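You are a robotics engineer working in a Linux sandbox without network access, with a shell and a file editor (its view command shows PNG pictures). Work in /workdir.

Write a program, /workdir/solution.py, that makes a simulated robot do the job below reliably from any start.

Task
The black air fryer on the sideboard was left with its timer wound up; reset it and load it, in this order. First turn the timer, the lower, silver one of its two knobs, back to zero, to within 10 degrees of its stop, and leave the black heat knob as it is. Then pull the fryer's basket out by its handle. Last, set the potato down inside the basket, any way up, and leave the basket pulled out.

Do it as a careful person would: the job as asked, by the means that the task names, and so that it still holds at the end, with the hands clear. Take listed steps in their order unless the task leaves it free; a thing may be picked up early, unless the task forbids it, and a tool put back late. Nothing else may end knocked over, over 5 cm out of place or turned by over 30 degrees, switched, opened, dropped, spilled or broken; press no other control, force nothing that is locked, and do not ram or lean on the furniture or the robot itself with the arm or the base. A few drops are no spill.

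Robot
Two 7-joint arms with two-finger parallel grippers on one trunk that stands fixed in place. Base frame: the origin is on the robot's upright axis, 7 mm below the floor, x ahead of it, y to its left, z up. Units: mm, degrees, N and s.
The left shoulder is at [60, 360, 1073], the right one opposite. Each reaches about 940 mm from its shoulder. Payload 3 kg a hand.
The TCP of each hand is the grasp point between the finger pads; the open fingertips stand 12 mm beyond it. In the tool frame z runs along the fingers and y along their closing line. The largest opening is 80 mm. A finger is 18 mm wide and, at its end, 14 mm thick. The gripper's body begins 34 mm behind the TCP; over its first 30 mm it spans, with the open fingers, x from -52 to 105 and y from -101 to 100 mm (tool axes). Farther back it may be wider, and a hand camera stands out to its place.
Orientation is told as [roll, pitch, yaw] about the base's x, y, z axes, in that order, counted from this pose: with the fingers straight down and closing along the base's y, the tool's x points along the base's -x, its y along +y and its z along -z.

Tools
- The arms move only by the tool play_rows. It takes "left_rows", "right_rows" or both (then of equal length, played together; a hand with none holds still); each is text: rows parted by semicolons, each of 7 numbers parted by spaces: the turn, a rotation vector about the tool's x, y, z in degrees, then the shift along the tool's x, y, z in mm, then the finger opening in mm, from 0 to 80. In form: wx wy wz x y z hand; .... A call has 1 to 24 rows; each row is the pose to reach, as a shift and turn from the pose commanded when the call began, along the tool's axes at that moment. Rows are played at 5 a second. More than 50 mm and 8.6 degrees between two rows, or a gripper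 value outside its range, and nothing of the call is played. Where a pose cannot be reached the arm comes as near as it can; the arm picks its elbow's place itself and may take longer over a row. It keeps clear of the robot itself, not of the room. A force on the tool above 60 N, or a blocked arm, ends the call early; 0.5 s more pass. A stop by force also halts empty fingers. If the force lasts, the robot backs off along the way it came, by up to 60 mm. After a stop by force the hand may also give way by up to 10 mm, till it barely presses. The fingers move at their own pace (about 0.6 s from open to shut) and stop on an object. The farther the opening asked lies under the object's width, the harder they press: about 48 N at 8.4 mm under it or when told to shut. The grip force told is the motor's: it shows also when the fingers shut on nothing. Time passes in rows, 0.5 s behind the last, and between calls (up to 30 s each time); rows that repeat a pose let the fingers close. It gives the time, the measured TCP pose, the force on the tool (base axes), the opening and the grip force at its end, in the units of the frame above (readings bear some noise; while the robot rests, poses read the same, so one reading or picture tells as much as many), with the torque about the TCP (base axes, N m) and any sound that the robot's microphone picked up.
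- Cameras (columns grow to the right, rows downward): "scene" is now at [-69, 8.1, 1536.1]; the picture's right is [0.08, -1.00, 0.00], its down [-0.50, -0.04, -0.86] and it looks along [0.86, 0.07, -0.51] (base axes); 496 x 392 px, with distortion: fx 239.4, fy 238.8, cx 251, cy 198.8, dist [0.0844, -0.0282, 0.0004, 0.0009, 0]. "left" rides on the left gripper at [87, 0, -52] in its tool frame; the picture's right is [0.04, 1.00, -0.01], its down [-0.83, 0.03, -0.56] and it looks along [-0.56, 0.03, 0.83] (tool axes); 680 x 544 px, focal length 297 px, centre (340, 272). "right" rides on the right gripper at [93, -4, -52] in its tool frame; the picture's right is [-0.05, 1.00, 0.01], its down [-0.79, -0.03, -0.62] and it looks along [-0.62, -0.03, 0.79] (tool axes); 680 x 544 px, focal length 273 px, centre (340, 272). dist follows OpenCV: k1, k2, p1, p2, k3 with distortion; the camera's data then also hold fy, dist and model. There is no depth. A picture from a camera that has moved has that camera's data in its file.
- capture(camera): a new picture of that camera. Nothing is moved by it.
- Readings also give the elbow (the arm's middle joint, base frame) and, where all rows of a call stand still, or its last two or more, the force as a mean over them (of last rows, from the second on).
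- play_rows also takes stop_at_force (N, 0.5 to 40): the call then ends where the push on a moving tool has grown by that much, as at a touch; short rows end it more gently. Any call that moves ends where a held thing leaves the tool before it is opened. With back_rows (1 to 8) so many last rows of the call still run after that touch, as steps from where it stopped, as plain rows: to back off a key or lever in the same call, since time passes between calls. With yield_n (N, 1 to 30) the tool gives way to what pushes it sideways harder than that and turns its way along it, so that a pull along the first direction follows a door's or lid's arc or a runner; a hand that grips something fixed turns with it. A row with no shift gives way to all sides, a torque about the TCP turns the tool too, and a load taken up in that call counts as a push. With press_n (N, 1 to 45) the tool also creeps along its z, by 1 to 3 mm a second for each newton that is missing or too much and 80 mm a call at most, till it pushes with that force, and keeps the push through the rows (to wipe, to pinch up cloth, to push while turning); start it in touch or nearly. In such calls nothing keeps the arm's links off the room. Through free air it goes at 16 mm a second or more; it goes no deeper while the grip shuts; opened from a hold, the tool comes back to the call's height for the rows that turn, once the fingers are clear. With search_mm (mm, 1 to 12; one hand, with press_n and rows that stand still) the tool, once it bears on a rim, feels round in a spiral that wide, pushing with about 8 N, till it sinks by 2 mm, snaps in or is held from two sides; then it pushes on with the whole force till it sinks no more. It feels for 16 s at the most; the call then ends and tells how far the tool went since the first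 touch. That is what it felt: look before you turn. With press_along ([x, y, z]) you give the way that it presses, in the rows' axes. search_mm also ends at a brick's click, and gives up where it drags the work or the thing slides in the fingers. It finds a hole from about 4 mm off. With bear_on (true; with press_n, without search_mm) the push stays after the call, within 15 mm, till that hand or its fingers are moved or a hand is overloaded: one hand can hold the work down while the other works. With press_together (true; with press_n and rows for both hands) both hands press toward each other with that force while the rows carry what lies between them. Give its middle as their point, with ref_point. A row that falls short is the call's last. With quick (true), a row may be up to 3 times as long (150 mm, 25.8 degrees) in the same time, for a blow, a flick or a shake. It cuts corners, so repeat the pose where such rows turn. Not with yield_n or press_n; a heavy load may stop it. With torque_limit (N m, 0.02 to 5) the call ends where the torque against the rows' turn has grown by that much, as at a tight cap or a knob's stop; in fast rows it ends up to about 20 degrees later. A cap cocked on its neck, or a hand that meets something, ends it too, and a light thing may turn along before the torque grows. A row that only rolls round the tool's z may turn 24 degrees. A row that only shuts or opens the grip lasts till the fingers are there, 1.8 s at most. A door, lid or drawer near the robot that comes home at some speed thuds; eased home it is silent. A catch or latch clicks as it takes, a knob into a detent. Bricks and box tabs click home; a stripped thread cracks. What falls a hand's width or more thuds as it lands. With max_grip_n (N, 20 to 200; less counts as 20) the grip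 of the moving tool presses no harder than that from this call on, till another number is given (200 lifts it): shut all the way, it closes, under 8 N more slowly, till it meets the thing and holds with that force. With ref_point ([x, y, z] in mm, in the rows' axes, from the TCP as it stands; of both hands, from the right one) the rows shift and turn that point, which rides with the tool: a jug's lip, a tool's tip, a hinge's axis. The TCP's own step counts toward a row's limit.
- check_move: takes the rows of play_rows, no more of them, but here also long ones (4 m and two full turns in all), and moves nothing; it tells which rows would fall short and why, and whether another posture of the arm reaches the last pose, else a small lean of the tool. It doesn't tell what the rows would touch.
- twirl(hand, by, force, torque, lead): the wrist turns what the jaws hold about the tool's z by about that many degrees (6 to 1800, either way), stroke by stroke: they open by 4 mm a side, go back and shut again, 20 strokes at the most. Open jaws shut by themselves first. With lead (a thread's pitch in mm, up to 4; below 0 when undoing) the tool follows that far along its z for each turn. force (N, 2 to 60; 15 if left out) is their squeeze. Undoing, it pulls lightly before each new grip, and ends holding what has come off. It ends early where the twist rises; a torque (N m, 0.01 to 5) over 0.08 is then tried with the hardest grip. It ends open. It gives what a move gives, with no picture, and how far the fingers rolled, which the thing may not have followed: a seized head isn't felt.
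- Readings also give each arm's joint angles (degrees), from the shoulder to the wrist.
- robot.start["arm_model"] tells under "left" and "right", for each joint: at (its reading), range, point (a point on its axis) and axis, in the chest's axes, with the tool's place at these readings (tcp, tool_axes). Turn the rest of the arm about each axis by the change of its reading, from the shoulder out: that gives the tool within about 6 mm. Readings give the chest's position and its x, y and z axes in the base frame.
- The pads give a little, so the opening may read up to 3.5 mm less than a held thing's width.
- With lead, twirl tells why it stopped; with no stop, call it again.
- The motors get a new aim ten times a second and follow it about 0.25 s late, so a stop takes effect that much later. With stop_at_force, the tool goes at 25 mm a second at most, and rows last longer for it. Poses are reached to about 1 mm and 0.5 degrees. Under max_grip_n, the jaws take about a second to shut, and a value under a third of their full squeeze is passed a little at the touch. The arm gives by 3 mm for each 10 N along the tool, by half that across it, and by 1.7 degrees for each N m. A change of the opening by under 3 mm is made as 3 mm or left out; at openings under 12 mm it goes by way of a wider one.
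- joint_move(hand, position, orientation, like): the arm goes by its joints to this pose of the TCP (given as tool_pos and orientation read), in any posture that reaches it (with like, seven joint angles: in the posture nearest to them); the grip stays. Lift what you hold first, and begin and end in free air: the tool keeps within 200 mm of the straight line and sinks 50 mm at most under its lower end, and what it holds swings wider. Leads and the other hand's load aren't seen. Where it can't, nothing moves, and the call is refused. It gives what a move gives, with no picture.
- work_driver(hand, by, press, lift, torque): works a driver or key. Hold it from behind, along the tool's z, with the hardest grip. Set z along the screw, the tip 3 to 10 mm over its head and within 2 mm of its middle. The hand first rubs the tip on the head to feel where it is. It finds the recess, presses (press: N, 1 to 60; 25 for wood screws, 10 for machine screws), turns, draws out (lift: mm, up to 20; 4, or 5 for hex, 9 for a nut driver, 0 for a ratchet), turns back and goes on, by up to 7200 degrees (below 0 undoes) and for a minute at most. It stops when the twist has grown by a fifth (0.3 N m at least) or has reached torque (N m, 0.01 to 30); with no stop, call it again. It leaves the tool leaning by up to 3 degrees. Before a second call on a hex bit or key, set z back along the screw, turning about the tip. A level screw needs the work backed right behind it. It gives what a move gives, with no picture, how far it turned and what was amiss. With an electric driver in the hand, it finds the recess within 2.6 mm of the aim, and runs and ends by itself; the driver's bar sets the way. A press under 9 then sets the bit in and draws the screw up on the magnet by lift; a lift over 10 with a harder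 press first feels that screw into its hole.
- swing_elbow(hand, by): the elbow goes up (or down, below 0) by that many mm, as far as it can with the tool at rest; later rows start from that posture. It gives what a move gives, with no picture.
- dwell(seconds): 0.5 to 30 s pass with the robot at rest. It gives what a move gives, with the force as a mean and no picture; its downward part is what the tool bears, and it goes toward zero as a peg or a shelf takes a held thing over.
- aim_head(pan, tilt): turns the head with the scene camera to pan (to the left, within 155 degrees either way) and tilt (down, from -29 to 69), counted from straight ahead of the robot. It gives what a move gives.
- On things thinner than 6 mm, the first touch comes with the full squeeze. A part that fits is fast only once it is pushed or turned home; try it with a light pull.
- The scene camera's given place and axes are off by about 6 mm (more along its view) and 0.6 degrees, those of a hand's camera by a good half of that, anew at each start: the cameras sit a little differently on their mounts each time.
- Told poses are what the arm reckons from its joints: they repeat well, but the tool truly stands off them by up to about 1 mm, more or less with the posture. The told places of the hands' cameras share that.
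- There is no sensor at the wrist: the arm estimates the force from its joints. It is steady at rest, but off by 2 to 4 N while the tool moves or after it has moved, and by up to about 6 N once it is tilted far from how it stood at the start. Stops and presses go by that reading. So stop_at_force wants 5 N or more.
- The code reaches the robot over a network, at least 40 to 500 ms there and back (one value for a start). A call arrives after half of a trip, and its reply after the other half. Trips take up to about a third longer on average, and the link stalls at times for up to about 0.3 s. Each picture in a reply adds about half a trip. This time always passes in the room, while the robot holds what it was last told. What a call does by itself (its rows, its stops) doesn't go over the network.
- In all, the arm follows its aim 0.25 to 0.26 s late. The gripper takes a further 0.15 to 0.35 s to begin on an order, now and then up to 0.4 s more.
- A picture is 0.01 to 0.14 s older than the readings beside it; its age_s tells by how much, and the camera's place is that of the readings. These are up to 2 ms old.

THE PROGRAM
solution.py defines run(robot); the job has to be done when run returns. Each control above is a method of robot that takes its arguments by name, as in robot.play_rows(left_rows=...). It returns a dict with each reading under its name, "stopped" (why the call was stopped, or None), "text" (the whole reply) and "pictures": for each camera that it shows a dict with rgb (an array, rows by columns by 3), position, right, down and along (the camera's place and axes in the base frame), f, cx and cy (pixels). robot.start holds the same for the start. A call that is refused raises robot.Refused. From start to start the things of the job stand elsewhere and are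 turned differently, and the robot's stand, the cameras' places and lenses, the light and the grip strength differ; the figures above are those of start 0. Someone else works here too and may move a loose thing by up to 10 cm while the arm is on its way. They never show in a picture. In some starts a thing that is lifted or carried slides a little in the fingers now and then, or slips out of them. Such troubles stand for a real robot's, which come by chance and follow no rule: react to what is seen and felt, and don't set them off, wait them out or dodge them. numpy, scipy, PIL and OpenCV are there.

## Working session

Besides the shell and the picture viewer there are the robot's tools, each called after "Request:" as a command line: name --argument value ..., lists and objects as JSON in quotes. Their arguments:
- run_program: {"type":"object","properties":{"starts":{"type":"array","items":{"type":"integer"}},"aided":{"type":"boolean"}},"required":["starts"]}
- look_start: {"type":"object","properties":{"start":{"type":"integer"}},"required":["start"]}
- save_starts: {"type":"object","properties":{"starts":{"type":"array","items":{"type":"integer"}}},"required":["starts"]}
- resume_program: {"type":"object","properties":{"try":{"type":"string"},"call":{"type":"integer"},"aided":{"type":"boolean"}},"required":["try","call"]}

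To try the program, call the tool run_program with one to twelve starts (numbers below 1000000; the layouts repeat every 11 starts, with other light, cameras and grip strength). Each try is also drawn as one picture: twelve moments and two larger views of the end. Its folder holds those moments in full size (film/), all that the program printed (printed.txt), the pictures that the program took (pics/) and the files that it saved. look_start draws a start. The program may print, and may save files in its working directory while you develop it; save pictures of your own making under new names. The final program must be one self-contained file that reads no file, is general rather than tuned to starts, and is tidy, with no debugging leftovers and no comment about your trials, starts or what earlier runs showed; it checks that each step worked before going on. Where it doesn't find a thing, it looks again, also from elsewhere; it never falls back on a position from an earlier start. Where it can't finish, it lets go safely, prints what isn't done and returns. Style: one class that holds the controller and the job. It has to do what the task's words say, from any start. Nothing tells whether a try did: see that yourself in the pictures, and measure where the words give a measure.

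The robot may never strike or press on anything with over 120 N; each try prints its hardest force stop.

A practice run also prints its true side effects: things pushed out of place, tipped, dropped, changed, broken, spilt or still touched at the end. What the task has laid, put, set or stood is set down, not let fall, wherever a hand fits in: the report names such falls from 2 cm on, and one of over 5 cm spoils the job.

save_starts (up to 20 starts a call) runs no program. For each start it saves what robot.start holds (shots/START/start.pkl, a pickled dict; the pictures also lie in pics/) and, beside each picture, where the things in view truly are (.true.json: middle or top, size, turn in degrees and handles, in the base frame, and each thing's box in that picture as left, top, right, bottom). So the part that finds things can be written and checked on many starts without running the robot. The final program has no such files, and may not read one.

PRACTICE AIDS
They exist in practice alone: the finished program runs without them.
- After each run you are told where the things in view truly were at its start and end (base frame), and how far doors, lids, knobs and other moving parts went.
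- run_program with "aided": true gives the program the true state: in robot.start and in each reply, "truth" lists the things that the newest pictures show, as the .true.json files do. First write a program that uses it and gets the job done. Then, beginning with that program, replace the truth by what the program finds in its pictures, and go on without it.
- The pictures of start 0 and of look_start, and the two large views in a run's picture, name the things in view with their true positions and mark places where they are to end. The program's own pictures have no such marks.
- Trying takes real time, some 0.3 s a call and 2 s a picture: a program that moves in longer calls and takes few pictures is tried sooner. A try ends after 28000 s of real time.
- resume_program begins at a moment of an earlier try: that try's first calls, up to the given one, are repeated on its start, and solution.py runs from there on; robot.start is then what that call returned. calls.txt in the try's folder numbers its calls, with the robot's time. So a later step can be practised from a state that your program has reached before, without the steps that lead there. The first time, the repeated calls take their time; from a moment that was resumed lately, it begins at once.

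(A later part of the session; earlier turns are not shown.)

View /workdir/final_check.png

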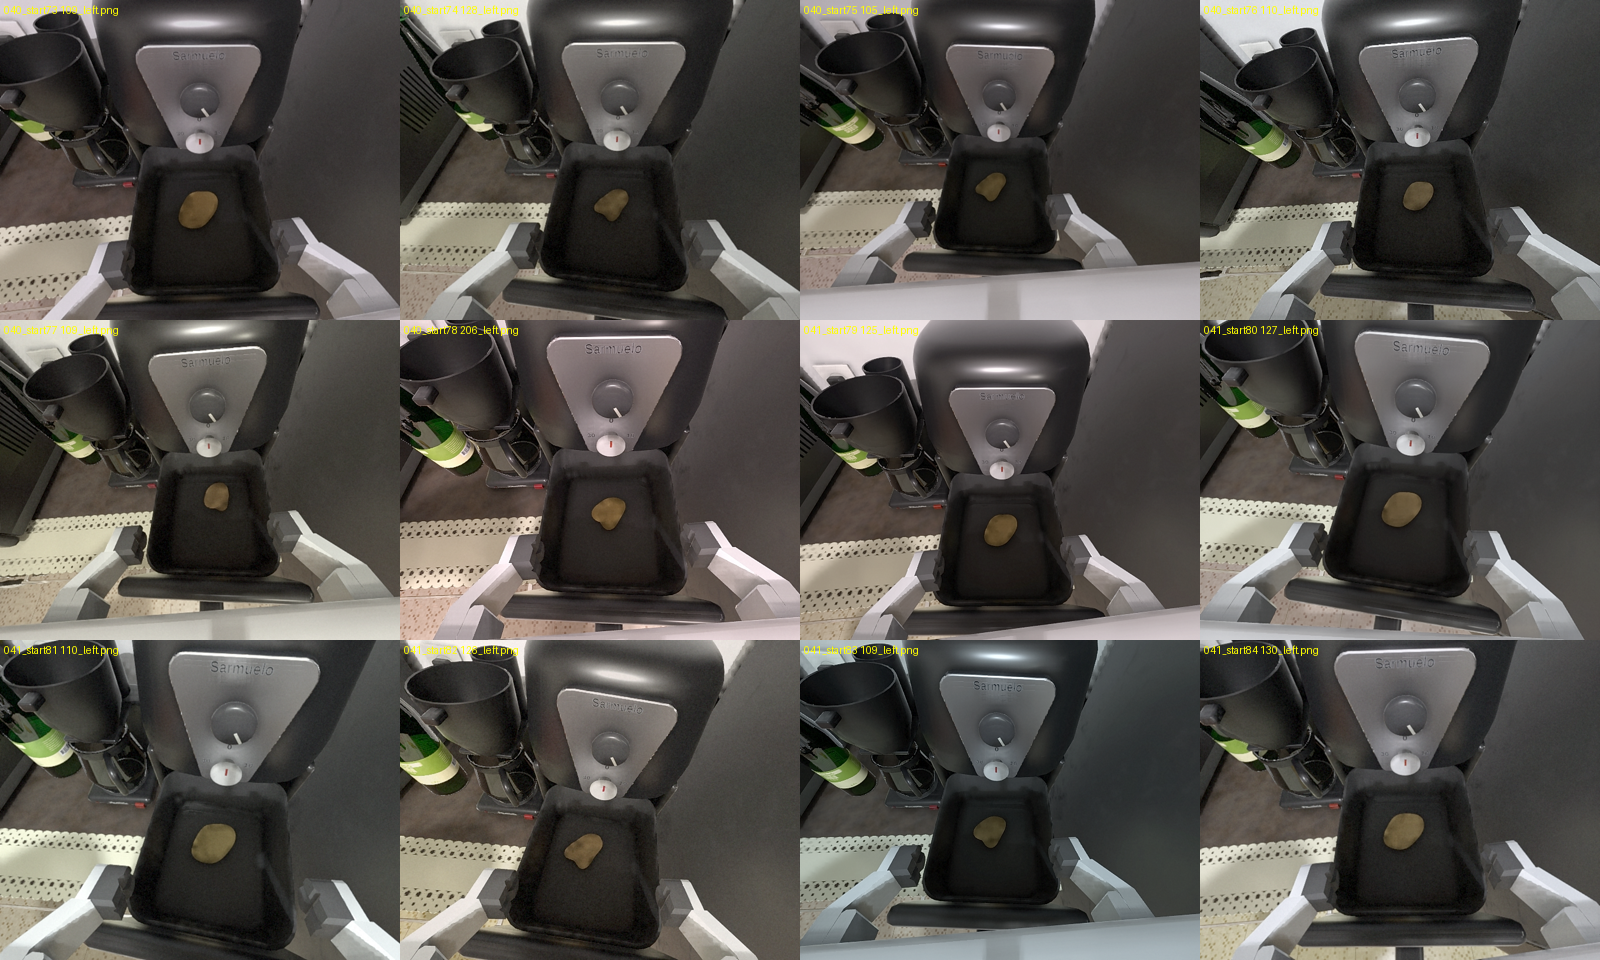

